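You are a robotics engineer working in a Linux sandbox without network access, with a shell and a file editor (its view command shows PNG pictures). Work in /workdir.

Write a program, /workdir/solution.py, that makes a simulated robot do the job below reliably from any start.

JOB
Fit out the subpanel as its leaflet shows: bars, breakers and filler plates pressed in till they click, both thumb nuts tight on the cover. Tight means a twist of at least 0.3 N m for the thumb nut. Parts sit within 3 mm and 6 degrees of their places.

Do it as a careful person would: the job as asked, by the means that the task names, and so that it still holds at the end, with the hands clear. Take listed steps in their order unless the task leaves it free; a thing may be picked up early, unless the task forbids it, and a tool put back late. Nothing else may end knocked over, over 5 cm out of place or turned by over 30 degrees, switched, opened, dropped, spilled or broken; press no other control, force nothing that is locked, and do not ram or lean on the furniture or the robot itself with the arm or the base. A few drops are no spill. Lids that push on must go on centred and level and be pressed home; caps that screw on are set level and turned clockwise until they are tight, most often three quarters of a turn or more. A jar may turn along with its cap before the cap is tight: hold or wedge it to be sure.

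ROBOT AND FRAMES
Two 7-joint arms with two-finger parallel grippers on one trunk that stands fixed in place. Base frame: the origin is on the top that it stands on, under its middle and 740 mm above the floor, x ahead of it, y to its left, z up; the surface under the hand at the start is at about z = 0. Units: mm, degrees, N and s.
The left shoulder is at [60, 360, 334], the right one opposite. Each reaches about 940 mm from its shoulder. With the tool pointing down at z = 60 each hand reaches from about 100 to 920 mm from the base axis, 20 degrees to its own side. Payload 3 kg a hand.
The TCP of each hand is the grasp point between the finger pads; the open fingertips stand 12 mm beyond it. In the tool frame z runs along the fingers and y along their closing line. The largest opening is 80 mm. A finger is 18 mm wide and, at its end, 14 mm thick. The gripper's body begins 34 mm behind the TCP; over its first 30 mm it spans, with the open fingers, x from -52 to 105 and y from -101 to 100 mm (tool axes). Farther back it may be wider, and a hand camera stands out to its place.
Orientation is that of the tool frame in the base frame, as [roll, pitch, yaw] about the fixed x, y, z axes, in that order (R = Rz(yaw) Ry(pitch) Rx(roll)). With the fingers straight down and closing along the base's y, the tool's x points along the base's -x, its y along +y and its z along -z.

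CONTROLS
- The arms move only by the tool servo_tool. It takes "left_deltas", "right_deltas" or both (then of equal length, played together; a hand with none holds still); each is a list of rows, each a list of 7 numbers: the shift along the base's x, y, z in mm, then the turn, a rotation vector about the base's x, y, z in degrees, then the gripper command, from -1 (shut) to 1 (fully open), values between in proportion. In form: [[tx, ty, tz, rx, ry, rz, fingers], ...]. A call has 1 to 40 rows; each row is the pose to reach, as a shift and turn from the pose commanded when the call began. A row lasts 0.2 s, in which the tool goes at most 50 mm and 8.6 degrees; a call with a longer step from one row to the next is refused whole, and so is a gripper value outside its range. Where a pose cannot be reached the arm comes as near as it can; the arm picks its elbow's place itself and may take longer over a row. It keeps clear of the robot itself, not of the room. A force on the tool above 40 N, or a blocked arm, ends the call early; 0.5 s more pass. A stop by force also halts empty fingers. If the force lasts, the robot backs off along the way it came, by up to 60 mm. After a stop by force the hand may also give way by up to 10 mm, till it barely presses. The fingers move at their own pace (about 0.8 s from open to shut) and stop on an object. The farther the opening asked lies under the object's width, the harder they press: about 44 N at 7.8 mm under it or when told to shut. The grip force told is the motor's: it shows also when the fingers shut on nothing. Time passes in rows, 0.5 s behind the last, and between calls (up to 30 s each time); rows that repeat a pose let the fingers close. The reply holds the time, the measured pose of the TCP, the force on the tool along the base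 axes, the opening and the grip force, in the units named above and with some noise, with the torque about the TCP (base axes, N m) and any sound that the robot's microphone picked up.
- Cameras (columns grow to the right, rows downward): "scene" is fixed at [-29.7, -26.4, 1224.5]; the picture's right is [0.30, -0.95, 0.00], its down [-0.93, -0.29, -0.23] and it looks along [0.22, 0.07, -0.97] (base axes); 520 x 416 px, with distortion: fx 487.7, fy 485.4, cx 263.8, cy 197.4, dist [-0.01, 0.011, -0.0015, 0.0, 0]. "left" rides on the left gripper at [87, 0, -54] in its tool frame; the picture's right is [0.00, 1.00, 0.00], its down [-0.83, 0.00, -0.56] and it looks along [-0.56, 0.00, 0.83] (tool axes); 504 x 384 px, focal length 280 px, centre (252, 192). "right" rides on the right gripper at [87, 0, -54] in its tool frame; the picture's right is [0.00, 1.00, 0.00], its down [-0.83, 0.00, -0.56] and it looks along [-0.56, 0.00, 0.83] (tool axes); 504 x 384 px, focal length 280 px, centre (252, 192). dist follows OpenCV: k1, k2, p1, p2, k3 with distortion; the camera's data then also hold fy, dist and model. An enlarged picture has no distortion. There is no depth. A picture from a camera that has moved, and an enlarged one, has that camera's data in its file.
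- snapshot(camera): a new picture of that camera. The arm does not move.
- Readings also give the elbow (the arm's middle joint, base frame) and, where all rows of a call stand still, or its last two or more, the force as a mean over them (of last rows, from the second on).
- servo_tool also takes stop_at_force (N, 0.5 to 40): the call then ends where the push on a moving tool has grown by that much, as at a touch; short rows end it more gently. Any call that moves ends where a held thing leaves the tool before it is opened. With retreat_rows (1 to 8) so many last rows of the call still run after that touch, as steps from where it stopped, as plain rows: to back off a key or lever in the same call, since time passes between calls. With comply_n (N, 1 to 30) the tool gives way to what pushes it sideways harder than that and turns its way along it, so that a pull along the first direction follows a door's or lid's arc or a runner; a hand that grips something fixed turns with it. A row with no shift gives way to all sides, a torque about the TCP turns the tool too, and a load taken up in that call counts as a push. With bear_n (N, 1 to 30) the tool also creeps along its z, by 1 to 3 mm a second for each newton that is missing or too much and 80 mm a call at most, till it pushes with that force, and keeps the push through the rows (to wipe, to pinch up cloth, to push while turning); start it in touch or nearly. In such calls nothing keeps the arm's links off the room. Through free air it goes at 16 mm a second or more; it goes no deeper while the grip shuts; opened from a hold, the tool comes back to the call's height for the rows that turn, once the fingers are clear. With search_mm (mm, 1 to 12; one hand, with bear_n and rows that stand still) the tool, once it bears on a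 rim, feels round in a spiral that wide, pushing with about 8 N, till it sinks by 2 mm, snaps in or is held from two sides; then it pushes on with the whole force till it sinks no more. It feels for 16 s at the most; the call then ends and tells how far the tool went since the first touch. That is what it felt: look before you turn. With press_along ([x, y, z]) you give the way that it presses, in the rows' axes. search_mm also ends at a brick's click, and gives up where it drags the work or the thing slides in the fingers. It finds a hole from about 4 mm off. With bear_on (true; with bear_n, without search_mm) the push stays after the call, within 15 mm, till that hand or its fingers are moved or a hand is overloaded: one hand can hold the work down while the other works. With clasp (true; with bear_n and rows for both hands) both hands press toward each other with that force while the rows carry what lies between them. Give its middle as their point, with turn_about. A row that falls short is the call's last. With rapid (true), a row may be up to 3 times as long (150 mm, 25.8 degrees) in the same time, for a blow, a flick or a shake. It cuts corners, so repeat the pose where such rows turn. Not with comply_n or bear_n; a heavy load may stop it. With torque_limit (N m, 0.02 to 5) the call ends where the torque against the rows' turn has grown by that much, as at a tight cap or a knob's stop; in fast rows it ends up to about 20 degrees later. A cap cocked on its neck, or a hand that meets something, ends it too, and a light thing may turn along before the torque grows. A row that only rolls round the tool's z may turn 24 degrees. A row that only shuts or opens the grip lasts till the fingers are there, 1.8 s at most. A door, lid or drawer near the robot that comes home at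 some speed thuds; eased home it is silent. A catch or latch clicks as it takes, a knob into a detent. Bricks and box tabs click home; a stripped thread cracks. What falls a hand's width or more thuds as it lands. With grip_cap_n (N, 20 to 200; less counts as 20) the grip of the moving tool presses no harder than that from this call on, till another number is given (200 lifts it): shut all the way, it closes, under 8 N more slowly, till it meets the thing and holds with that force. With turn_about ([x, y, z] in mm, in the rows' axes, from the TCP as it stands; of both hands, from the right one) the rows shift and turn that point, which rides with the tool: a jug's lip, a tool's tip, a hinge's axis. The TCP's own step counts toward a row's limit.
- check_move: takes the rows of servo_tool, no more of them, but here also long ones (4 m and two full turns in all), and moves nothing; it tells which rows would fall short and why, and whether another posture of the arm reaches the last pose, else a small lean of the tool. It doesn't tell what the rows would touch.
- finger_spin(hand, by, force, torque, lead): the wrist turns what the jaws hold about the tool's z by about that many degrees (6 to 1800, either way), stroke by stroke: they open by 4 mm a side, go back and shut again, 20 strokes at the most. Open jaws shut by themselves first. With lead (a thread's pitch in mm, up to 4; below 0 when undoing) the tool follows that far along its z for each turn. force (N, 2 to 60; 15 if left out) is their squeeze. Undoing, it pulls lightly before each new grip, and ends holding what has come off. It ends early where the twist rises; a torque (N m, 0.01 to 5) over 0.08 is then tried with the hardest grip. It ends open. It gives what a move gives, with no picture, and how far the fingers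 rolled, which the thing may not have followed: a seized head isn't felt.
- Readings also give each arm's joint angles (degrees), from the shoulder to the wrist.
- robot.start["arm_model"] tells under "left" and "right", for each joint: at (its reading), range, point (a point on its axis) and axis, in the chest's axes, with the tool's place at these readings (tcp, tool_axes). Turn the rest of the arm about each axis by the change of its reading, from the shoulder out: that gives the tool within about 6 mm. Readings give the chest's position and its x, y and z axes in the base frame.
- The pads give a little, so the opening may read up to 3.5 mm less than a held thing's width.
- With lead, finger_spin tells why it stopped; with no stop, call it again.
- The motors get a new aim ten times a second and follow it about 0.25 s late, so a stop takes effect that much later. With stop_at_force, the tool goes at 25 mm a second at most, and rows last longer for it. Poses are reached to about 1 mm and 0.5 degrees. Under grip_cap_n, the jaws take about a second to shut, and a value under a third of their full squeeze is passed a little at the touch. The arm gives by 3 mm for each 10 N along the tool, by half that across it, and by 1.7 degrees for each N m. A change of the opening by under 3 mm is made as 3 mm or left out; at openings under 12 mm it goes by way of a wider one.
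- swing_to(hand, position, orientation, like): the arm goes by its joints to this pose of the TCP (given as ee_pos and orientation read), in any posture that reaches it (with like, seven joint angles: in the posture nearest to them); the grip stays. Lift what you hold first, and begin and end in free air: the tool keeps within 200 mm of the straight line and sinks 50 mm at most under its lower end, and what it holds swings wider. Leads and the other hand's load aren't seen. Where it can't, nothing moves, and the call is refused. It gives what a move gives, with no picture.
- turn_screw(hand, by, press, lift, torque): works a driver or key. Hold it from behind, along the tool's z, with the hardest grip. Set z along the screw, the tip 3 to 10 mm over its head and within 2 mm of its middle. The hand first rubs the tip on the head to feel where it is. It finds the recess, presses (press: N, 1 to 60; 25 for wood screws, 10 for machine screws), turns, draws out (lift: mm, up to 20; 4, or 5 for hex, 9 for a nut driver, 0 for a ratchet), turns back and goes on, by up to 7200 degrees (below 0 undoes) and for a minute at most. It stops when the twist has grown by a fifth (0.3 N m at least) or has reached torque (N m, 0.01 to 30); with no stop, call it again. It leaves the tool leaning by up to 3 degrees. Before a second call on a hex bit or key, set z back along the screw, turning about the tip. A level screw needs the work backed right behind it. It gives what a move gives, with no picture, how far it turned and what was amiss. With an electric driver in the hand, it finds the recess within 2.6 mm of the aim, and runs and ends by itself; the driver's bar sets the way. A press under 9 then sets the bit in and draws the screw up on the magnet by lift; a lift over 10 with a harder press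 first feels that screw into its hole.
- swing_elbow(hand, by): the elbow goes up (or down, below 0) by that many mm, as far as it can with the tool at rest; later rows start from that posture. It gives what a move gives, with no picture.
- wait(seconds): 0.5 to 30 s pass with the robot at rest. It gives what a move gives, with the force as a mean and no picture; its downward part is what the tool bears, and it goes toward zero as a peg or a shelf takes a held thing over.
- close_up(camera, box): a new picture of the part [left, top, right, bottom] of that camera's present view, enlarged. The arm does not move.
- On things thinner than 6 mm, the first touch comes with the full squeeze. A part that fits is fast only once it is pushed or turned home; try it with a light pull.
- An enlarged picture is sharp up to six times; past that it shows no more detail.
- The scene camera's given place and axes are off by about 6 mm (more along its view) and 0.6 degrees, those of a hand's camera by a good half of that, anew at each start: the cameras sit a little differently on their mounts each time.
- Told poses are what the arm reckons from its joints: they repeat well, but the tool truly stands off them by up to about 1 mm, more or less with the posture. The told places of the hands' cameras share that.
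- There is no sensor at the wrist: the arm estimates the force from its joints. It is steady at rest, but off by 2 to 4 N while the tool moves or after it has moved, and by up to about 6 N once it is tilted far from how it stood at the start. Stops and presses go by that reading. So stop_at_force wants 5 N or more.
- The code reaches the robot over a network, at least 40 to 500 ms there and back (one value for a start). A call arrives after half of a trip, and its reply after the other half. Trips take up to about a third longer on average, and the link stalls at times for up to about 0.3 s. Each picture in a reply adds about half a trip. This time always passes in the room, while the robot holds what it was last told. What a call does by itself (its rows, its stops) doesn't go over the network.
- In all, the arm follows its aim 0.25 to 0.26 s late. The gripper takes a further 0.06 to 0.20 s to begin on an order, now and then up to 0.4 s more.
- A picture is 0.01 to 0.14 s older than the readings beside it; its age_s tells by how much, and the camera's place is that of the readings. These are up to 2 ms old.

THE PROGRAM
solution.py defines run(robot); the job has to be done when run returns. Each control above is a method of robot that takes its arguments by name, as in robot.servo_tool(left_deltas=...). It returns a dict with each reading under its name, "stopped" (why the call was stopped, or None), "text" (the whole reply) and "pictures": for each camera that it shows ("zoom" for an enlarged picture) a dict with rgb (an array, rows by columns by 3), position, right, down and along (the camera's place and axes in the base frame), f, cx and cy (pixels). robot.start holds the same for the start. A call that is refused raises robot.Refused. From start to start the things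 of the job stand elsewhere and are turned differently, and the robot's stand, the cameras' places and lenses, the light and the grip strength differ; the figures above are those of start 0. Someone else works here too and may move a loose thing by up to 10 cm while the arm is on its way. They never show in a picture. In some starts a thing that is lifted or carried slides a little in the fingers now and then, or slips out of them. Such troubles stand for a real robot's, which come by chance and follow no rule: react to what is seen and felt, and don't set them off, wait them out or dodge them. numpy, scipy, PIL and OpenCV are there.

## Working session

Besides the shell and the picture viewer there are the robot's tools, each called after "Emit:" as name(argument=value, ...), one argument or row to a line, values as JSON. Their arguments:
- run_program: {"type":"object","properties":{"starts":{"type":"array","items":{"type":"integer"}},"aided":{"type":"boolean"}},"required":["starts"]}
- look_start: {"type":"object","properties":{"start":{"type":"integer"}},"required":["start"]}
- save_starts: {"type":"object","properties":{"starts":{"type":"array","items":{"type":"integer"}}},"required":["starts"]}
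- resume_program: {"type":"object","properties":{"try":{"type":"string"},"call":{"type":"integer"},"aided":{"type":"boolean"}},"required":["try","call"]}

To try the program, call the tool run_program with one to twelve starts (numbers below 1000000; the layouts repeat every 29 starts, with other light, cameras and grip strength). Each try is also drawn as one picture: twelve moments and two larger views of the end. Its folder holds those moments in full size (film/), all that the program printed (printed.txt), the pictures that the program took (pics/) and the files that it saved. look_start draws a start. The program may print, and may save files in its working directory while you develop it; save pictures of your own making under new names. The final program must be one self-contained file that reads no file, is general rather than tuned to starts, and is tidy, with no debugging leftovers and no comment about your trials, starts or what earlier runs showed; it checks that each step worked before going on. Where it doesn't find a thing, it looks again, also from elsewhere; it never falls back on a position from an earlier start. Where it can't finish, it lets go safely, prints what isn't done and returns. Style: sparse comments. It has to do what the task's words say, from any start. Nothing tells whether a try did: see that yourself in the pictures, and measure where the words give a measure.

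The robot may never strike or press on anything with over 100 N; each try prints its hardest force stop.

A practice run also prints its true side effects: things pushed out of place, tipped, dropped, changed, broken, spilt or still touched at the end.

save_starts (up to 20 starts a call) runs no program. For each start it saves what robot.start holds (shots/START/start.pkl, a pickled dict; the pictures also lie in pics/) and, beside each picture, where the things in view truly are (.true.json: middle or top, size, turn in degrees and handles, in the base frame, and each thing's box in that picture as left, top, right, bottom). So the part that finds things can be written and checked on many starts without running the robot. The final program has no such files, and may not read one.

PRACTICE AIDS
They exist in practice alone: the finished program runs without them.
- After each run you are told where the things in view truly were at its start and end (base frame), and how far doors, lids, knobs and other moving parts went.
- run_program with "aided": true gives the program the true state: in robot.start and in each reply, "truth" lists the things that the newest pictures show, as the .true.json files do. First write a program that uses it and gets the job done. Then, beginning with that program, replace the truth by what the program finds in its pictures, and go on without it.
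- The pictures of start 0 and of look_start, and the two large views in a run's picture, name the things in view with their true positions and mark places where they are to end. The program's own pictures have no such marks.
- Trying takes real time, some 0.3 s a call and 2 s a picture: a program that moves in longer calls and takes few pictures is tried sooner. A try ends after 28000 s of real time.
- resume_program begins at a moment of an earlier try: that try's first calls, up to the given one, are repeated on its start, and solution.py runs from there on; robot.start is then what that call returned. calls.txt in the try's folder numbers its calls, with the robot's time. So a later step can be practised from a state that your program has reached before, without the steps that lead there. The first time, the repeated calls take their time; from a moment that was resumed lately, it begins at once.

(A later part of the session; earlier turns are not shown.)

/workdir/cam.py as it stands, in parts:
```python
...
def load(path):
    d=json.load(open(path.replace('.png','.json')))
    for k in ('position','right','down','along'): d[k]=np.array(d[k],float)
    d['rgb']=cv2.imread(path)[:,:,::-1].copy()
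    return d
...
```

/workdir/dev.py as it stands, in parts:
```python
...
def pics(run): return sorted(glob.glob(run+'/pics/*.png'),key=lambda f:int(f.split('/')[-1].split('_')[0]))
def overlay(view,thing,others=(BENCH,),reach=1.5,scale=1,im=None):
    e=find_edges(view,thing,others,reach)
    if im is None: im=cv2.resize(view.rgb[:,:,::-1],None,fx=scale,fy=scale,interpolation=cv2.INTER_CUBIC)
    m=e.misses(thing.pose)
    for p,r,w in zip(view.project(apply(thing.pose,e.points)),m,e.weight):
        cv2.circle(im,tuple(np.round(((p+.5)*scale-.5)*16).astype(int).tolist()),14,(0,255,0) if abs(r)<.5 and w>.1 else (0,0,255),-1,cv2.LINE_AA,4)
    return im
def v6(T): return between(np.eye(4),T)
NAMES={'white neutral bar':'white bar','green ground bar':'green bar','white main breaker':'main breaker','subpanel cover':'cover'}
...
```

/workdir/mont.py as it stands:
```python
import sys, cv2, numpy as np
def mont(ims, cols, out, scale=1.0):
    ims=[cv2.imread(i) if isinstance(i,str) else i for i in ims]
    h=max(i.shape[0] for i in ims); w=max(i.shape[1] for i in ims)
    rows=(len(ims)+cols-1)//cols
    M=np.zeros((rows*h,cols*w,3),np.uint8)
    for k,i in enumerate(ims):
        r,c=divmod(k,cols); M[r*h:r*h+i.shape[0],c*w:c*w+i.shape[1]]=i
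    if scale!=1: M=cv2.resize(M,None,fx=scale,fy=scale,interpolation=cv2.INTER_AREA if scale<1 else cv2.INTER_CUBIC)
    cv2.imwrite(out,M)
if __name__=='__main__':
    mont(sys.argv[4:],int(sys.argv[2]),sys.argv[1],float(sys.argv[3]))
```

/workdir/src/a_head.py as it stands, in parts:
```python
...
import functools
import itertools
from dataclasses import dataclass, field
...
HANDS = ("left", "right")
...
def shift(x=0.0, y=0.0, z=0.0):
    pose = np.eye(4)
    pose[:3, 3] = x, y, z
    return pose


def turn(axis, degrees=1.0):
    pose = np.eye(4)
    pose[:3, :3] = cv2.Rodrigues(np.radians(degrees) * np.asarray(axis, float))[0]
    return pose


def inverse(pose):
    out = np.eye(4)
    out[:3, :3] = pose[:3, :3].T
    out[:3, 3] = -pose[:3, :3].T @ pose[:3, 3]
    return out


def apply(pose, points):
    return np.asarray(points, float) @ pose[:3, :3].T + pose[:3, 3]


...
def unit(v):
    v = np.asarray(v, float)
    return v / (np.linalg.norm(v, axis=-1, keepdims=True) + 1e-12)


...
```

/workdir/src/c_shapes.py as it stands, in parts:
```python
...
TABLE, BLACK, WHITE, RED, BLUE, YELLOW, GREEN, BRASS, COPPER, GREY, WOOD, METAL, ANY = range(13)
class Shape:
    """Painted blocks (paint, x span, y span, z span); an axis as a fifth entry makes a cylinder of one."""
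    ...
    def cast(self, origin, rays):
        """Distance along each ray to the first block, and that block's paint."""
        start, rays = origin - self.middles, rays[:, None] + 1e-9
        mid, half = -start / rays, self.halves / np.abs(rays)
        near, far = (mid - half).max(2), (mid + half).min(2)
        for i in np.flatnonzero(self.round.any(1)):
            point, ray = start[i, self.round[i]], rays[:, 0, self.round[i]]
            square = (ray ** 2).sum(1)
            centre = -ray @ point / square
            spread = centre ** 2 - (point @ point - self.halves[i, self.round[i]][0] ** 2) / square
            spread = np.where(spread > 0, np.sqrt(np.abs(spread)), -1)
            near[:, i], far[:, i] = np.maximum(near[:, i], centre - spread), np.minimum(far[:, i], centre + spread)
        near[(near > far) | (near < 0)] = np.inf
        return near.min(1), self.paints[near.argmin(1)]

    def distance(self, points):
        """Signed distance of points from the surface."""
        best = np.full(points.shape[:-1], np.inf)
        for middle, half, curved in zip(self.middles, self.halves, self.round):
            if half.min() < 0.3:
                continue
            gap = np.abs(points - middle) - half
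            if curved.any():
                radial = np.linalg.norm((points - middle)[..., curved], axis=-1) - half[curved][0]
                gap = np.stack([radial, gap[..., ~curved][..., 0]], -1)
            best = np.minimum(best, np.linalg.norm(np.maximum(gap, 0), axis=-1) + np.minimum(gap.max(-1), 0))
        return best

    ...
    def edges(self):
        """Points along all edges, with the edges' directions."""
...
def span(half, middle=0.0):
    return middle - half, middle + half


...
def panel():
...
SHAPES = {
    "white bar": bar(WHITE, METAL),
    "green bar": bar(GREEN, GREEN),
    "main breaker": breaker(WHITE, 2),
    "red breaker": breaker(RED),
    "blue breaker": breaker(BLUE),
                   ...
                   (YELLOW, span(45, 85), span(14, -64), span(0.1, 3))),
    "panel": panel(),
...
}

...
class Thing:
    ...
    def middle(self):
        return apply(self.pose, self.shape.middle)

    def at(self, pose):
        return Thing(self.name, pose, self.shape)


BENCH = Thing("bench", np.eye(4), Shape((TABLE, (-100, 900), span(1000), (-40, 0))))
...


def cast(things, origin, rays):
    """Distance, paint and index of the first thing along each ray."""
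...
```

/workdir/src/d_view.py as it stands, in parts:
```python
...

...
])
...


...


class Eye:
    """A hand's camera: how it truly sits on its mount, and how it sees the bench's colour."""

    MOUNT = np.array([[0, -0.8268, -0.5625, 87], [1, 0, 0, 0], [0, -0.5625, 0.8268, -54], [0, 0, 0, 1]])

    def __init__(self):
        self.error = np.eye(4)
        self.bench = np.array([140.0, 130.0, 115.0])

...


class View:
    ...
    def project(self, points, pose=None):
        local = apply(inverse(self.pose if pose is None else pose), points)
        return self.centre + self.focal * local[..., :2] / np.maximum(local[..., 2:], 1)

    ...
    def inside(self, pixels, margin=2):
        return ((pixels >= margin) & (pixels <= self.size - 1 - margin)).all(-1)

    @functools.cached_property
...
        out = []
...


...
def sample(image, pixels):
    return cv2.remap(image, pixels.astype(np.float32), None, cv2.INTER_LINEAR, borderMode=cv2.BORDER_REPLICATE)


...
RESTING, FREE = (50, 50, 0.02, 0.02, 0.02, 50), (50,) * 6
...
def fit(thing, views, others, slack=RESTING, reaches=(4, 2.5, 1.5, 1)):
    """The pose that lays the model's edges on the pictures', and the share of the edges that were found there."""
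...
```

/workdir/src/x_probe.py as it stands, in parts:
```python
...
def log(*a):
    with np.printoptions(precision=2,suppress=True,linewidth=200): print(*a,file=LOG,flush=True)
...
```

View /workdir/tmp/a.png

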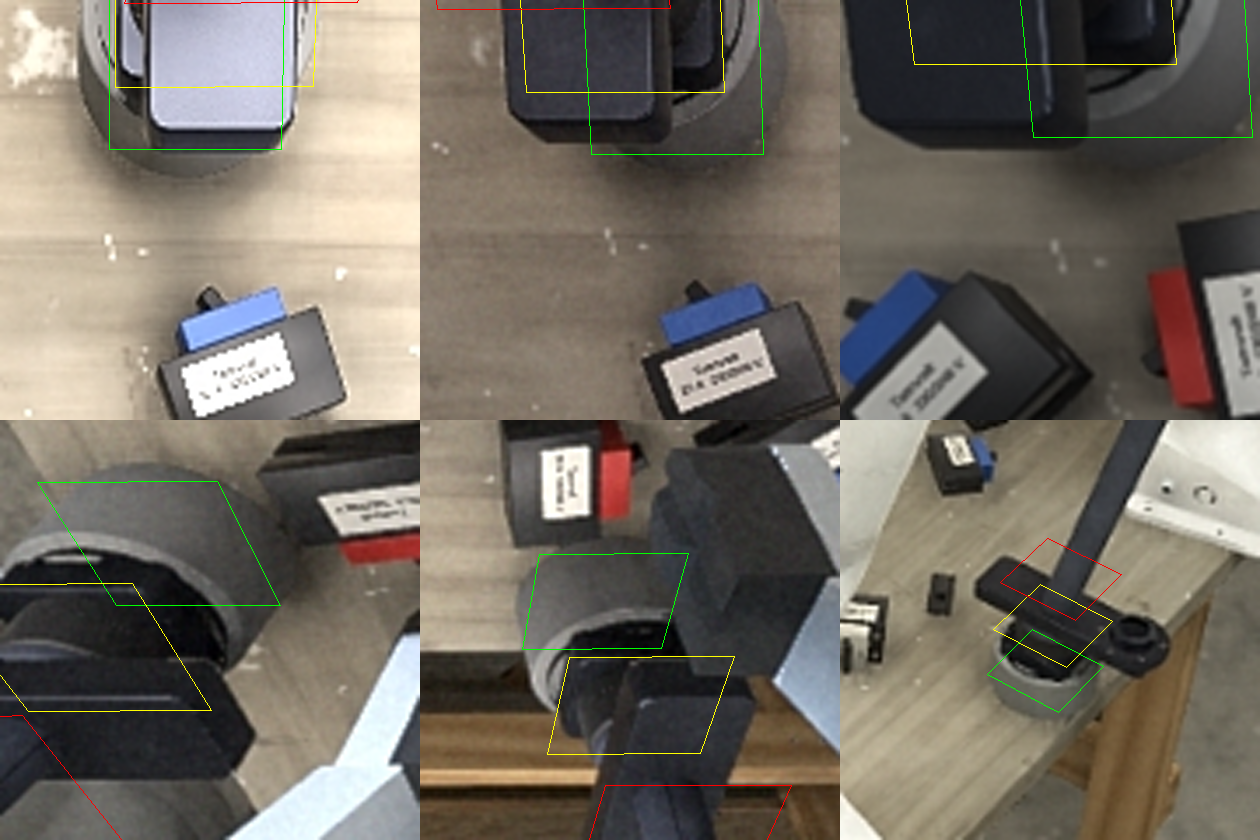

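```bash
cd /workdir && python3 - <<'E'
s=open('src/c_shapes.py').read()
s=s.replace('''    "panel": panel(),
''','''    "panel": panel(),
    "rest": Shape((WOOD, span(10), span(110), (0, 18)), *[(WOOD, span(85), span(10, y), (0, 18)) for y in (-120, 120)]),
    "leaflet": Shape((WHITE, span(210), (0, 300), (-3, 0)), (ANY, span(208), (0, 300), (-170, -3))),
''')
s=s.replace('''(-40, 0))))
''','''(-40, 0))))
STANDS = [Thing("mast", np.eye(4), Shape((ANY, span(57), span(57), (0, 70), 2), (ANY, (-130, 76), span(36), (60, 105)),
                                         (ANY, (-150, 25), span(25), (105, 900)))),
          *[Thing("arm base", shift(60, y, 0), Shape((ANY, span(76), span(76), (0, 400), 2),
                                                     (ANY, (-155, 0), span(96), (0, 22)),
                                                     (ANY, (-140, 0), span(76), (0, 140)))) for y in (360, -360)]]
''')
open('src/c_shapes.py','w').write(s)
s=open('src/d_view.py').read()
a=s.index('# Typical colour'); b=s.index('class Eye')
s=s[:a]+'''# Each paint against the bench, in logarithms: least, usual and most brightness, then red over green and green over blue.
LOOKS = np.array([
    [-0.9, 0.0, 0.25, 0.0, 0.0],
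    [-4.0, -0.9, -0.3, -0.06, -0.11],
    [0.1, 0.45, 2.0, -0.05, -0.08],
    [-1.5, -0.32, 0.3, 0.9, -0.05],
    [-1.5, -0.2, 0.3, -0.42, -0.63],
    [-1.3, -0.13, 0.7, 0.15, 1.15],
    [-1.5, -0.3, 0.3, -0.62, 0.3],
    [-1.3, -0.08, 0.7, 0.17, 0.66],
    [-1.0, -0.2, 0.7, 0.45, 0.35],
    [-0.5, 0.1, 0.5, -0.09, -0.135],
    [-0.7, 0.08, 0.4, 0.15, 0.24],
    [-1.0, 0.1, 2.0, -0.05, -0.1],
    [-9.0, 0.0, 9.0, 0.0, 0.0],
])
TINTS = np.exp(LOOKS[:, [1, 3, 4]] @ np.array([[3, 3, 3], [2, -1, -1], [1, 1, -2]]) / 3)
NEUTRAL = np.array([-0.06, -0.11])


def tones(rgb):
    logs = np.log(rgb + 6.0)
    return logs.mean(-1), -np.diff(logs, axis=-1)


'''+s[b:]
s=s.replace('''        self.bench = np.array([140.0, 130.0, 115.0])
''','''        self.bench = np.array([140.0, 130.0, 115.0])

    def learn_bench(self, views):
        ground = np.stack(np.meshgrid(np.arange(60, 600, 8), np.arange(-560, 700, 8), [0]), -1)[:, :, 0]
        colours = np.concatenate([sample(view.smooth, view.project(ground))[view.inside(view.project(ground))]
                                  for view in views])
        hues = tones(colours)[1]
        mode = np.median(hues, 0)
        for _ in range(10):
            near = np.linalg.norm(hues - mode, axis=1) < 0.04
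            mode = hues[near].mean(0)
        self.bench = colours[near].mean(0)
''')
s=s.replace('''        return ((pixels >= margin) & (pixels <= self.size - 1 - margin)).all(-1)
''','''        return ((pixels >= margin) & (pixels <= self.size - 1 - margin)).all(-1)

    @functools.cached_property
    def misfits(self):
        """For each paint a picture of how badly the pixels match it, from 0 to 1."""
        (light, hue), (bench_light, bench_hue) = tones(self.smooth), tones(self.eye.bench)
        light, hue = (light - bench_light).astype(np.float32), (hue - bench_hue).astype(np.float32)
        bare = ((np.linalg.norm(hue, axis=2) < 0.045) & (np.abs(light) < 0.6)).astype(np.float32)
        blurred = [cv2.GaussianBlur(cv2.resize(v, None, fx=1 / 8, fy=1 / 8, interpolation=cv2.INTER_AREA), (0, 0),
                                    min(self.focal / 45, 25)) for v in (light * bare, bare)]
        light -= cv2.resize(blurred[0] / (blurred[1] + 0.02), self.size)
        noise = 0.02 + 1.2 / (self.smooth.mean(2) + 6)
        glare = np.clip((self.smooth.max(2) - 235) / 15, 0, 1)
        out = []
        for paint, (least, _, most, *usual) in enumerate(LOOKS[:ANY].astype(np.float32)):
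            off, width = hue - usual, noise
            if RED <= paint <= COPPER:
                vivid = (usual - NEUTRAL).astype(np.float32)
                off = off - np.clip(off @ vivid / (vivid @ vivid), -0.5, 0.5)[..., None] * vivid
                width = noise + 0.06 * np.linalg.norm(vivid)
            square = (off ** 2).sum(2) / width ** 2 + ((light - np.clip(light, least, most)) / 0.12) ** 2
            misfit = np.clip((square - 1) / 8, 0, 1)
            out.append((misfit * (1 - 0.8 * glare) if paint in (WHITE, YELLOW, BRASS, METAL) else misfit).astype(np.float32))
        return out + [np.full_like(light, 0.3)]
''')
open('src/d_view.py','w').write(s)
E
cat > src/e_find.py <<'E'


# ---------------------------------------------------------------- finding things

ON_SIDE = [turn(Y, -90), turn(Y, 90)]
RESTS = {
    "breaker": [np.eye(4), *ON_SIDE, turn(X, 90), turn(X, -90)],
    "bar": [np.eye(4), turn(X, 102), turn(X, 180)],
    "plate": [np.eye(4), turn(Y, 80), turn(Y, 122), turn(Y, 180)],
    "nut": [np.eye(4), turn(X, 90)],
    "leaflet": [turn(X, 62)],
}
KEY_PAINTS = {"main breaker": WHITE, "red breaker": RED, "blue breaker": BLUE, "yellow breaker": YELLOW,
              "green bar": GREEN, "thumb nut": BRASS, "white bar": WHITE, "filler plate": BLACK}
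WORK_LOW, WORK_HIGH = np.array([-40, -680]), np.array([780, 820])


def settled(shape, pose, floor=0.0):
    return shift(z=floor - apply(pose, shape.edges[0])[:, 2].min()) @ pose


def search(view, name, spot, others, spread, floor=0.0, yaws=None, rests=None):
    """Tries the thing in all its resting poses round a spot; gives the best scores with their poses."""
    shape = SHAPES[name]
    thing, origin = Thing(name, np.eye(4)), view.pose[:3, 3]
    cell = max(1.6, shape.radius / 24)
    inner = int(1.25 * shape.radius / cell) + 2
    outer = inner + int(spread / cell)
    ticks = np.arange(-outer, outer + 1) * cell
    plane = np.stack(np.meshgrid(spot[0] + ticks, spot[1] + ticks, [floor + 15]), -1)[:, :, 0]
    rays, pixels = unit(plane - origin), view.project(plane)
    depth, behind, _ = (v.reshape(plane.shape[:2]) for v in cast([view.fingers, *others], origin, rays.reshape(-1, 3)))
    misfits = np.array([sample(image, pixels) for image in view.misfits])
    clear = view.inside(pixels) & (behind != ANY) & (origin[2] + depth * rays[..., 2] < floor + 8)
    unexplained = np.take_along_axis(misfits, behind[None], 0)[0] * clear
    gains = ((unexplained - misfits) * clear).astype(np.float32)
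    core = rays[outer - inner:outer + inner + 1, outer - inner:outer + inner + 1]
    if yaws is None:
        yaws = np.arange(0, 360, 360 / np.clip(round(shape.radius / 4) * 4, 12, 72))
    results = []
    for rest in rests or RESTS.get(thing.kind, [np.eye(4)]):
        lying = rest if name == "leaflet" else settled(shape, rest, floor)
        lying = shift(*-apply(lying, shape.middle)[:2]) @ lying
        tries = []
        for yaw in yaws:
            pose = shift(*spot[:2]) @ turn(Z, yaw) @ lying
            depth, paints, hit = (v.reshape(core.shape[:2]) for v in cast([thing.at(pose)], origin, core.reshape(-1, 3)))
            body = (hit == 0).astype(np.float32)
            score = -0.5 * cv2.matchTemplate(unexplained, cv2.dilate(body, np.ones((5, 5))) - body, cv2.TM_CCORR)
            for paint in set(shape.paints) - {ANY}:
                score += cv2.matchTemplate(gains[paint], (paints == paint).astype(np.float32), cv2.TM_CCORR)
            _, best, _, place = cv2.minMaxLoc(score)
            tries.append((best * cell ** 2, shift(*(np.array(place) - (outer - inner)) * cell) @ pose))
        results.append(max(tries, key=lambda item: item[0]))
    return sorted(results, key=lambda item: -item[0])


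def agreement(view, thing, others):
    """How well the picture's colours bear out the thing (1 at best), the area they explain and the share in sight."""
    origin = view.pose[:3, 3]
    corners = view.project(apply(thing.pose, thing.shape.corners))
    scale = view.focal / apply(inverse(view.pose), thing.middle)[2]
    cell = max(0.8, thing.shape.radius / 50)
    low, high = np.clip([corners.min(0) - 6 * scale, corners.max(0) + 6 * scale], -view.size, 2 * view.size)
    if scale <= 0 or (high - low).min() < 3 * cell * scale:
        return 0.0, 0.0, 0.0
    pixels = np.stack(np.meshgrid(*[np.arange(a, b, cell * scale) for a, b in zip(low, high)]), -1)
    rays = view.rays(pixels).reshape(-1, 3)
    depth, paints, _ = (v.reshape(pixels.shape[:2]) for v in cast([thing], origin, rays))
    back, behind, _ = (v.reshape(pixels.shape[:2]) for v in cast([view.fingers, *others], origin, rays))
    body = np.isfinite(depth)
    seen = body & (depth < back + 1) & view.inside(pixels) & (paints != ANY)
    if seen.sum() < 20:
        return 0.0, 0.0, 0.0
    misfits = np.array([sample(image, pixels) for image in view.misfits])
    own, other = (np.take_along_axis(misfits, v[None], 0)[0] for v in (paints, behind))
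    ring = (cv2.dilate(body.astype(np.uint8), np.ones((11, 11))) > cv2.dilate(body.astype(np.uint8), np.ones((5, 5))))
    ring &= view.inside(pixels) & (behind != ANY)
    spill = other[ring].sum() / max(ring.sum(), 20)
    worst = max(own[seen & (paints == paint)].sum() / max((seen & (paints == paint)).sum(), 0.1 * seen.sum())
                for paint in np.unique(paints[seen]))
    gain = ((other - own)[seen].sum() - 0.5 * other[ring].sum()) * cell ** 2
    return 1 - max(0.5 * (own[seen].mean() + worst), 0.8 * spill), gain, seen.sum() / body.sum()


def spots(view, paint, others):
    """Middles of the patches of a paint that nothing known accounts for, the largest first."""
    pixels = np.argwhere((view.misfits[paint] < 0.3) & (view.misfits[TABLE] > 0.6))[:, ::-1]
    origin, rays = view.pose[:3, 3], view.rays(pixels)
    ground = origin + rays * ((15 - origin[2]) / np.minimum(rays[:, 2:], -0.1))
    keep = ((ground[:, :2] > WORK_LOW) & (ground[:, :2] < WORK_HIGH)).all(1) & (rays[:, 2] < -0.7)
    pixels, rays, ground = pixels[keep], rays[keep], ground[keep]
    scale = view.focal / origin[2]
    for nudge in 4 * np.array([X, -X, Y, -Y]):
        keep = cast([view.fingers, *others], origin + nudge, rays)[1] == TABLE
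        pixels, rays, ground = pixels[keep], rays[keep], ground[keep]
    mask = np.zeros(view.size[::-1], np.uint8)
    mask[pixels[:, 1], pixels[:, 0]] = 1
    labels = cv2.connectedComponents(cv2.dilate(mask, np.ones((int(6 * scale) + 1,) * 2)))[1][pixels[:, 1], pixels[:, 0]]
    areas = np.bincount(labels) / scale ** 2
    least = 400 if paint in (BLACK, WHITE) else 120
    return [np.median(ground[labels == k], 0) for k in np.argsort(-areas) if least < areas[k] < 6000]


def locate(view, name, spot, others, spread=45, floor=0.0):
    """The best borne-out thing of that name near the spot, with its agreement; None if there is none."""
    found = search(view, name, spot, others, spread, floor)
    best = None
    for score, pose in found[:3]:
        if score > max(100, 0.6 * found[0][0]):
            pose, share = fit(Thing(name, pose), [view], others, reaches=(5, 4, 2.5, 1.5, 1))
            match, gain, sight = agreement(view, Thing(name, pose), others)
            merit = gain * (0.5 + share)
            if match > 0.6 and share > 0.4 and sight > 0.5 and (best is None or merit > best[0]):
                best = merit, Thing(name, pose), match * share * sight
    return best and best[1:]
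E
cat > tmp/det.py <<'E'
import sys; sys.path.insert(0,'.')
from dev import *
def one(r):
    out=[]
    T=json.load(open(r+'/truth.json')); E={h:Eye() for h in HANDS}
    V=[View(load(f),E[f.split('_')[-1][:-4]]) for f in pics(r)[3:] if 'zoom' not in f]
    for e in E.values(): e.learn_bench([v for v in V if v.eye is e])
    known=[BENCH,*STANDS]; t=time.time()
    def big(name,vs,spot,spread,**kw):
        c=[(search(v,name,spot,known,spread,**kw)[0],v) for v in vs]; (s,p),v=max(c,key=lambda x:x[0][0])
        p,sh=fit(Thing(name,p),[v],known,reaches=(14,10,6,4,2),slack=(50,50,10,6,6,50) if name=='cover' else RESTING)
        th=Thing(name,p); tt=[x for x in T if x['name'].endswith(name) and 'manif' not in x['name']]
        out.append(f"  {name} {round(s)} {sh:.2f} {np.array(agreement(v,th,known))} {v6(p)[[0,1,2,5]].round()} {[(x['centre'],x['yaw']) for x in tt]}"); known.append(th)
    big('panel',[V[2],V[6]],(330,130),330,yaws=np.arange(-120,-59,5))
    big('leaflet',[V[1],V[5]],(700,180),300,yaws=np.arange(-110,-69,4))
    big('cover',[V[0]],(330,500),330,floor=12)
    big('rest',[V[0]],(330,500),330)
    t1=time.time()-t; n=0
    for name,paint in KEY_PAINTS.items():
        c=[(np.linalg.norm(s[:2]-v.pose[:2,3]),s,v) for v in V for s in spots(v,paint,known)]
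        tried=[]
        for _,s,v in sorted(c,key=lambda x:x[0]):
            if any(k.shape.distance(apply(inverse(k.pose),s))<12 for k in known[8:]) or sum(np.linalg.norm(s-x)<25 for x in tried)>=2: continue
            tried.append(s); n+=1
            f=locate(v,name,s,known)
            if f:
                known.append(f[0]); tt=[x for x in T if NAMES.get(x['name'],x['name'])==name and np.linalg.norm(f[0].middle[:2]-x['centre'][:2])<14 and abs(f[0].middle[2]-x['centre'][2])<2]
                for x in tt: x['ok']=1
                if not tt or f[1]<.5: out.append(f"  {'weak' if tt else 'FALSE'} {name} {f[0].middle} {f[1]:.2f} {np.array(agreement(v,f[0],known[:-1]))}")
    out+=[f"  MISSED {x['name']} {x['centre']}" for x in T if 'ok' not in x and NAMES.get(x['name'],x['name']) in KEY_PAINTS]
    return f"{r} {t1:.1f} {time.time()-t:.1f} {n}\n"+'\n'.join(out)
if __name__=='__main__':
    from multiprocessing import Pool
    cv2.setNumThreads(1)
    for o in Pool(2).imap(one,sorted(glob.glob('runs/008_*'))[:int(sys.argv[1])]): print(o)
E
export OMP_NUM_THREADS=1; time python3 tmp/det.py 4
```

```text
runs/008_start60 2.1 60.0 55
  panel 57750 0.57 [    0.82 50767.73     0.97] [329. 105.  -0. -90.] []
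  leaflet 75895 0.57 [    0.66 49649.68     0.47] [575.  74.  -0. -80.] [([671.0, 108.0, 133.0], -90.0)]
  cover 38191 1.00 [    0.92 45161.83     0.98] [255. 454.   7. 104.] [([251.0, 452.0, 26.0], 104.0)]
  rest 671 0.47 [    0.26 -2296.69     0.85] [302. 403.  -0.  97.] [([297.0, 396.0, 9.0], -84.0)]
  FALSE main breaker [ 466.84 -315.68   25.25] 0.45 [   0.61 1445.38    1.  ]
  FALSE main breaker [ 428.91 -109.54   25.25] 0.41 [   0.61 1269.4     1.  ]
  FALSE main breaker [ 240.59 -357.53   25.25] 0.43 [   0.6  2113.48    1.  ]
  FALSE main breaker [156.63  65.    25.25] 0.30 [   0.63 2355.27    1.  ]
  FALSE green bar [497.71  -7.35  12.  ] 0.56 [  0.67 965.43   1.  ]
  weak thumb nut [469.09  98.18   9.  ] 0.50 [  0.71 575.99   1.  ]
  FALSE white bar [444.87 203.42  12.  ] 0.66 [  0.8  959.49   1.  ]
  FALSE white bar [605.05 337.88   7.41] 0.26 [   0.73 2034.48    0.85]
  FALSE filler plate [266.71   8.12  11.  ] 0.34 [  0.86 432.69   0.64]
  weak filler plate [ 327.05 -138.45   11.  ] 0.45 [  0.81 468.06   0.56]
  MISSED white neutral bar [441.0, 200.0, 7.0]
  MISSED green ground bar [505.0, -6.0, 7.0]
  MISSED red breaker [154.0, 72.0, 12.0]
  MISSED blue breaker [241.0, -349.0, 12.0]
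  MISSED yellow breaker [427.0, -111.0, 12.0]
  MISSED red breaker [469.0, -310.0, 12.0]
runs/008_start61 2.1 55.5 55
  panel 58592 0.64 [    0.81 52940.13     0.98] [326. 202.   0. -90.] []
  leaflet 116988 0.76 [    0.8  85060.77     0.54] [522. 308.   0. -80.] [([618.0, 307.0, 133.0], -89.0)]
  cover 35607 0.99 [    0.8  42160.92     0.98] [305. 546.  22. 170.] [([304.0, 543.0, 31.0], 170.0)]
  rest 2688 0.70 [   0.62 4160.48    0.54] [334. 507.   0.  92.] [([334.0, 505.0, 9.0], -87.0)]
  FALSE main breaker [143.44  13.62  25.25] 0.37 [   0.6  2151.03    1.  ]
  FALSE main breaker [418.49 210.11  25.15] 0.32 [   0.74 1054.55    0.84]
  weak green bar [504.72  -8.58   7.41] 0.41 [   0.61 1916.56    1.  ]
  FALSE thumb nut [ 265.91 -463.04   13.2 ] 0.52 [  0.73 216.14   1.  ]
  FALSE white bar [ 629.27 -218.45   12.  ] 0.32 [   0.67 1019.06    1.  ]
  FALSE filler plate [404.17 295.55  10.07] 0.22 [  0.86 580.12   0.56]
  MISSED white neutral bar [452.0, 200.0, 7.0]
  MISSED blue breaker [134.0, 24.0, 12.0]
runs/008_start63 2.1 47.3 43
  panel 54959 0.56 [    0.82 52015.03     0.99] [324. 193.  -0. -90.] []
  leaflet 102384 0.85 [    0.8  69473.99     0.42] [562. 280.   0. -80.] [([659.0, 289.0, 133.0], -90.0)]
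  cover 37490 0.99 [    0.86 42666.49     1.  ] [ 391.  619.    9. -105.] [([393.0, 627.0, 24.0], -105.0)]
  rest 1304 0.55 [  0.26 601.44   0.83] [388. 518.  -0.  76.] [([389.0, 525.0, 9.0], -104.0)]
  FALSE main breaker [426.24 272.21  38.  ] 0.27 [  0.65 281.54   1.  ]
  weak blue breaker [317.66   2.18  34.5 ] 0.22 [   0.6  1462.73    0.76]
  weak green bar [500.59  33.28   7.41] 0.29 [   0.61 1991.03    1.  ]
  FALSE thumb nut [ 257.51 -461.05   13.2 ] 0.56 [  0.77 235.48   1.  ]
  weak thumb nut [502.55 302.56   9.  ] 0.48 [  0.7  584.28   1.  ]
  FALSE thumb nut [ 521.28 -461.36   13.2 ] 0.53 [  0.68 258.42   1.  ]
  FALSE white bar [ 622.83 -215.34   12.  ] 0.36 [  0.81 415.89   1.  ]
  MISSED white neutral bar [441.0, 271.0, 8.0]
runs/008_start66 2.0 66.4 66
  panel 58422 0.41 [    0.59 44230.75     0.98] [334. -25.   0. -90.] []
  leaflet 84084 0.87 [    0.68 58933.77     0.41] [567. 138.   0. -82.] [([662.0, 132.0, 133.0], -92.0)]
  cover 38166 0.99 [    0.9 45131.4     1. ] [284. 403.  16.  80.] [([285.0, 400.0, 26.0], 80.0)]
  rest 2982 0.66 [   0.44 3328.13    0.72] [371. 333.   0. 106.] [([371.0, 332.0, 9.0], -74.0)]
  FALSE main breaker [ 245.53 -467.68   25.25] 0.34 [   0.61 1773.12    1.  ]
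  FALSE main breaker [ 540.66 -373.77   25.25] 0.39 [   0.6  1957.56    1.  ]
  weak yellow breaker [ 352.79 -219.85   12.55] 0.48 [   0.68 3074.59    0.97]
  weak green bar [476.18 -18.54   7.41] 0.26 [   0.6  1600.44    0.79]
  FALSE thumb nut [427.46 329.41  13.2 ] 0.36 [ 0.65 18.48  0.99]
  FALSE white bar [489.96  66.11  12.  ] 0.57 [   0.61 1098.93    1.  ]
  FALSE filler plate [285.48 160.72  10.07] 0.43 [   0.68 1132.69    0.79]
  MISSED white neutral bar [482.0, 70.0, 7.0]
  MISSED red breaker [238.0, -467.0, 12.0]
  MISSED red breaker [520.0, -262.0, 35.0]
  MISSED blue breaker [539.0, -375.0, 12.0]
real	2m7.378s
user	3m46.928s
sys	0m1.051s
```

```bash
cd /workdir && python3 - <<'E'
s=open('src/c_shapes.py').read()
a=s.index('        start, rays = origin - self.middles'); b=s.index('    def distance')
s=s[:a]+'''        start = (origin - self.middles).T[..., None]
        rays = rays.T + 1e-9
        mid, half = -start / rays[:, None], self.halves.T[..., None] / np.abs(rays[:, None])
        near, far = (mid - half).max(0), (mid + half).min(0)
        curved = self.round.any(1)
        if curved.any():
            point = ((origin - self.middles) * self.round)[curved]
            square = self.round[curved] @ rays ** 2
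            centre = -point @ rays / square
            gap = (point ** 2).sum(1) - (self.halves * self.round)[curved].max(1) ** 2
            spread = centre ** 2 - gap[:, None] / square
            spread = np.where(spread > 0, np.sqrt(np.abs(spread)), -1)
            near[curved], far[curved] = np.maximum(near[curved], centre - spread), np.minimum(far[curved], centre + spread)
        near[(near > far) | (near < 0)] = np.inf
        return near.min(0), self.paints[near.argmin(0)]

'''+s[b:]
open('src/c_shapes.py','w').write(s)
s=open('src/e_find.py').read()
s=s.replace('''{"main breaker": WHITE, "red breaker": RED, "blue breaker": BLUE, "yellow breaker": YELLOW,
              "green bar": GREEN, "thumb nut": BRASS, "white bar": WHITE, "filler plate": BLACK}''','''{"red breaker": RED, "blue breaker": BLUE, "yellow breaker": YELLOW, "green bar": GREEN,
              "thumb nut": BRASS, "main breaker": WHITE, "white bar": WHITE, "filler plate": BLACK}''')
s=s.replace("cell = max(1.6, shape.radius / 24)","cell = max(1.5, 0.38 * np.sqrt(shape.radius), shape.radius / 24)")
a=s.index('    if yaws is None:'); b=s.index('def agreement')
s=s[:a]+'''
    def attempt(lying, yaw):
        pose = shift(*spot[:2]) @ turn(Z, yaw) @ lying
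        _, paints, hit = (v.reshape(core.shape[:2]) for v in cast([thing.at(pose)], origin, core.reshape(-1, 3)))
        body = (hit == 0).astype(np.float32)
        score = -0.5 * cv2.matchTemplate(unexplained, cv2.dilate(body, np.ones((5, 5))) - body, cv2.TM_CCORR)
        for paint in set(shape.paints) - {ANY}:
            score += cv2.matchTemplate(gains[paint], (paints == paint).astype(np.float32), cv2.TM_CCORR)
        _, best, _, place = cv2.minMaxLoc(score)
        return best * cell ** 2, shift(*(np.array(place) - (outer - inner)) * cell) @ pose, yaw

    results, by_score = [], operator.itemgetter(0)
    for rest in RESTS.get(thing.kind, [np.eye(4)]):
        lying = rest if name == "leaflet" else settled(shape, rest, floor)
        lying = shift(*-apply(lying, shape.middle)[:2]) @ lying
        rough = max((attempt(lying, yaw) for yaw in yaws), key=by_score)[2]
        results.append(max((attempt(lying, rough + fine) for fine in range(-9, 10, 3)), key=by_score)[:2])
    return sorted(results, key=by_score, reverse=True)


'''+s[b:]
s=s.replace("floor=0.0, yaws=None, rests=None","floor=0.0, yaws=range(0, 360, 15)")
open('src/e_find.py','w').write(s)
E
sed -i 's/^import itertools/import itertools\nimport operator/' src/a_head.py
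cat > tmp/det2.py <<'E'
import sys; sys.path.insert(0,'.')
from dev import *
def one(d):
    f,h,bench,n,p,s=d; e=Eye(); e.bench=bench; v=View(load(f),e); known=[BENCH,*STANDS]; c=Thing(n,p).middle; out=[]; t=time.time()
    for name,paint in KEY_PAINTS.items():
        sp=[s for s in spots(v,paint,known) if np.linalg.norm((s-c)[:2])<SHAPES[n].radius]
        if not sp: continue
        fo=search(v,name,sp[0],known,45)
        for sc,pose in fo[:3]:
            if sc>max(100,.6*fo[0][0]):
                pose,share=fit(Thing(name,pose),[v],known,reaches=(5,4,2.5,1.5,1)); m,g,si=agreement(v,Thing(name,pose),known)
                ok=name==n and np.linalg.norm(Thing(name,pose).middle-c)<3 and pose[:3,2]@p[:3,2]>.99
                out.append((name,ok,sc,share,m,g,pose))
    return d,out,time.time()-t
if __name__=='__main__':
    from multiprocessing import Pool
    cv2.setNumThreads(1)
    R=Pool(2).map(one,[d for d in pickle.load(open('tmp/db.pkl','rb')) if d[3]!='cover' and (len(sys.argv)<2 or sys.argv[1] in d[3])])
    pickle.dump(R,open('tmp/det2.pkl','wb')); ims=[]
    print(np.mean([r[2] for r in R]))
    for n in KEY_PAINTS:
        g=np.array([o[3:6] for d,out,_ in R for o in out if o[1] and o[0]==n])
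        if len(g): print(n,len(g),np.percentile(g,[0,10,50],axis=0).T.round(2).tolist())
    for d,out,_ in R:
        out.sort(key=lambda o:-o[5]*(.5+o[3]))
        if not out or not out[0][1]:
            print(d[0][5:],d[3],[(o[0],int(o[1]),*np.round(o[2:6],2).tolist()) for o in out[:3]])
            e=Eye(); e.bench=d[2]; v=View(load(d[0]),e); ims.append(overlay(v,Thing(out[0][0],out[0][6])) if out else v.rgb[:,:,::-1])
    if ims: mont(ims[:12],4,'tmp/a.png',.75)
E
export OMP_NUM_THREADS=1; time python3 tmp/det2.py
```

```text
1.6907789019437938
red breaker 43 [[0.53, 0.74, 0.84], [0.4, 0.61, 0.82], [1304.79, 1979.58, 2836.59]]
blue breaker 63 [[0.6, 0.72, 0.83], [0.59, 0.63, 0.81], [1202.92, 2060.15, 2796.83]]
yellow breaker 23 [[0.6, 0.67, 0.78], [0.61, 0.62, 0.84], [1941.86, 1979.75, 2925.29]]
green bar 10 [[0.67, 0.68, 0.87], [0.73, 0.74, 0.78], [1754.23, 1819.51, 2311.66]]
thumb nut 24 [[0.76, 0.79, 0.94], [0.69, 0.69, 0.72], [531.93, 542.47, 569.5]]
main breaker 19 [[0.67, 0.73, 0.91], [0.61, 0.64, 0.76], [2096.64, 2234.31, 3241.34]]
white bar 9 [[0.56, 0.64, 0.84], [0.74, 0.81, 0.9], [1119.07, 1263.2, 2118.98]]
filler plate 24 [[0.54, 0.9, 1.0], [0.86, 0.9, 0.95], [556.55, 756.9, 1204.07]]
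008_start60/pics/027_zoom.png white bar [('main breaker', 0, 2360.47, 0.6, 0.54, 3045.27), ('main breaker', 0, 1536.99, 0.55, 0.51, 1665.27), ('main breaker', 0, 1571.45, 0.55, 0.52, 1653.67)]
008_start61/pics/027_zoom.png thumb nut [('yellow breaker', 0, 2482.95, 0.73, 0.37, 2778.23), ('thumb nut', 1, 479.74, 1.0, 0.75, 560.46), ('thumb nut', 0, 398.89, 0.56, 0.69, 184.45)]
008_start63/pics/016_zoom.png blue breaker [('blue breaker', 0, 2240.34, 0.16, 0.28, 2527.02), ('blue breaker', 0, 1924.7, 0.18, 0.38, 2068.01), ('blue breaker', 0, 1552.75, 0.17, 0.23, 1875.77)]
008_start63/pics/026_zoom.png white bar [('main breaker', 0, 2931.98, 0.52, 0.44, 3013.08), ('white bar', 1, 1984.35, 0.66, 0.94, 2180.62), ('yellow breaker', 0, 1671.69, 0.44, 0.31, 1650.82)]
008_start66/pics/007_zoom.png white bar [('white bar', 0, 1340.43, 0.89, 0.77, 1423.18), ('white bar', 0, 1343.02, 0.82, 0.74, 1360.87), ('white bar', 0, 1438.04, 0.39, 0.83, 1596.67)]
008_start66/pics/008_zoom.png green bar [('green bar', 0, 1565.8, 0.77, 0.61, 2000.85), ('white bar', 0, 610.93, 0.51, 0.15, 703.05), ('white bar', 0, 410.4, 0.44, 0.39, 574.23)]
008_start67/pics/025_zoom.png white bar [('white bar', 0, 921.75, 0.75, 0.49, 976.41), ('white bar', 0, 745.18, 0.53, 0.65, 737.7), ('thumb nut', 0, 154.94, 0.0, 0.52, 177.93)]
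008_start67/pics/027_zoom.png thumb nut [('yellow breaker', 0, 2576.87, 0.38, 0.37, 2689.26), ('thumb nut', 1, 466.06, 1.0, 0.79, 539.66), ('thumb nut', 0, 362.23, 0.0, 0.7, 400.8)]
008_start68/pics/012_zoom.png filler plate [('filler plate', 0, 1294.63, 1.0, 0.97, 1356.11), ('filler plate', 1, 1274.12, 0.96, 0.97, 1353.91), ('filler plate', 0, 1054.21, 0.44, 0.88, 1128.15)]
008_start68/pics/029_zoom.png thumb nut [('yellow breaker', 0, 1899.31, 0.39, 0.28, 1396.0), ('yellow breaker', 0, 1142.64, 0.28, 0.29, 1274.75), ('yellow breaker', 0, 1456.91, 0.28, 0.24, 1237.49)]
008_start70/pics/026_zoom.png white bar [('white bar', 0, 1254.66, 0.91, 0.87, 1196.39), ('white bar', 1, 1298.56, 0.74, 0.9, 1299.24), ('thumb nut', 0, 500.68, 1.0, 0.79, 563.0)]
008_start70/pics/029_zoom.png thumb nut [('yellow breaker', 0, 1965.33, 0.43, 0.35, 2156.13), ('thumb nut', 1, 505.52, 1.0, 0.78, 563.83), ('thumb nut', 0, 401.02, 0.77, 0.69, 157.79)]
008_start71/pics/023_zoom.png green bar [('green bar', 0, 1768.7, 0.89, 0.77, 2117.55), ('white bar', 0, 757.44, 0.71, 0.2, 947.35)]
008_start71/pics/028_zoom.png thumb nut [('yellow breaker', 0, 1189.57, 0.19, 0.27, 1168.55), ('thumb nut', 1, 569.1, 0.81, 0.72, 613.98), ('thumb nut', 0, 506.58, 0.37, 0.9, 527.88)]
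008_start74/pics/026_zoom.png thumb nut [('yellow breaker', 0, 934.24, 0.35, 0.28, 1049.61), ('thumb nut', 1, 542.18, 0.91, 0.72, 585.57), ('thumb nut', 0, 458.8, 0.41, 0.83, 375.45)]
008_start75/pics/013_zoom.png filler plate [('filler plate', 0, 1096.84, 1.0, 0.97, 1138.39), ('filler plate', 1, 1102.19, 0.85, 0.98, 1142.63), ('filler plate', 0, 934.84, 0.44, 0.92, 976.81)]
008_start75/pics/021_zoom.png filler plate [('filler plate', 0, 1170.47, 0.7, 0.93, 1268.6), ('filler plate', 1, 1142.9, 0.54, 0.91, 1246.68), ('filler plate', 0, 1060.34, 0.44, 0.88, 1050.95)]
008_start78/pics/029_zoom.png main breaker [('filler plate', 0, 182.51, 0.56, 0.7, 265.65), ('filler plate', 0, 207.01, 0.38, 0.59, 38.38), ('filler plate', 0, 203.22, 0.35, 0.59, 30.04)]
real	2m15.411s
user	4m22.639s
sys	0m1.262s
```

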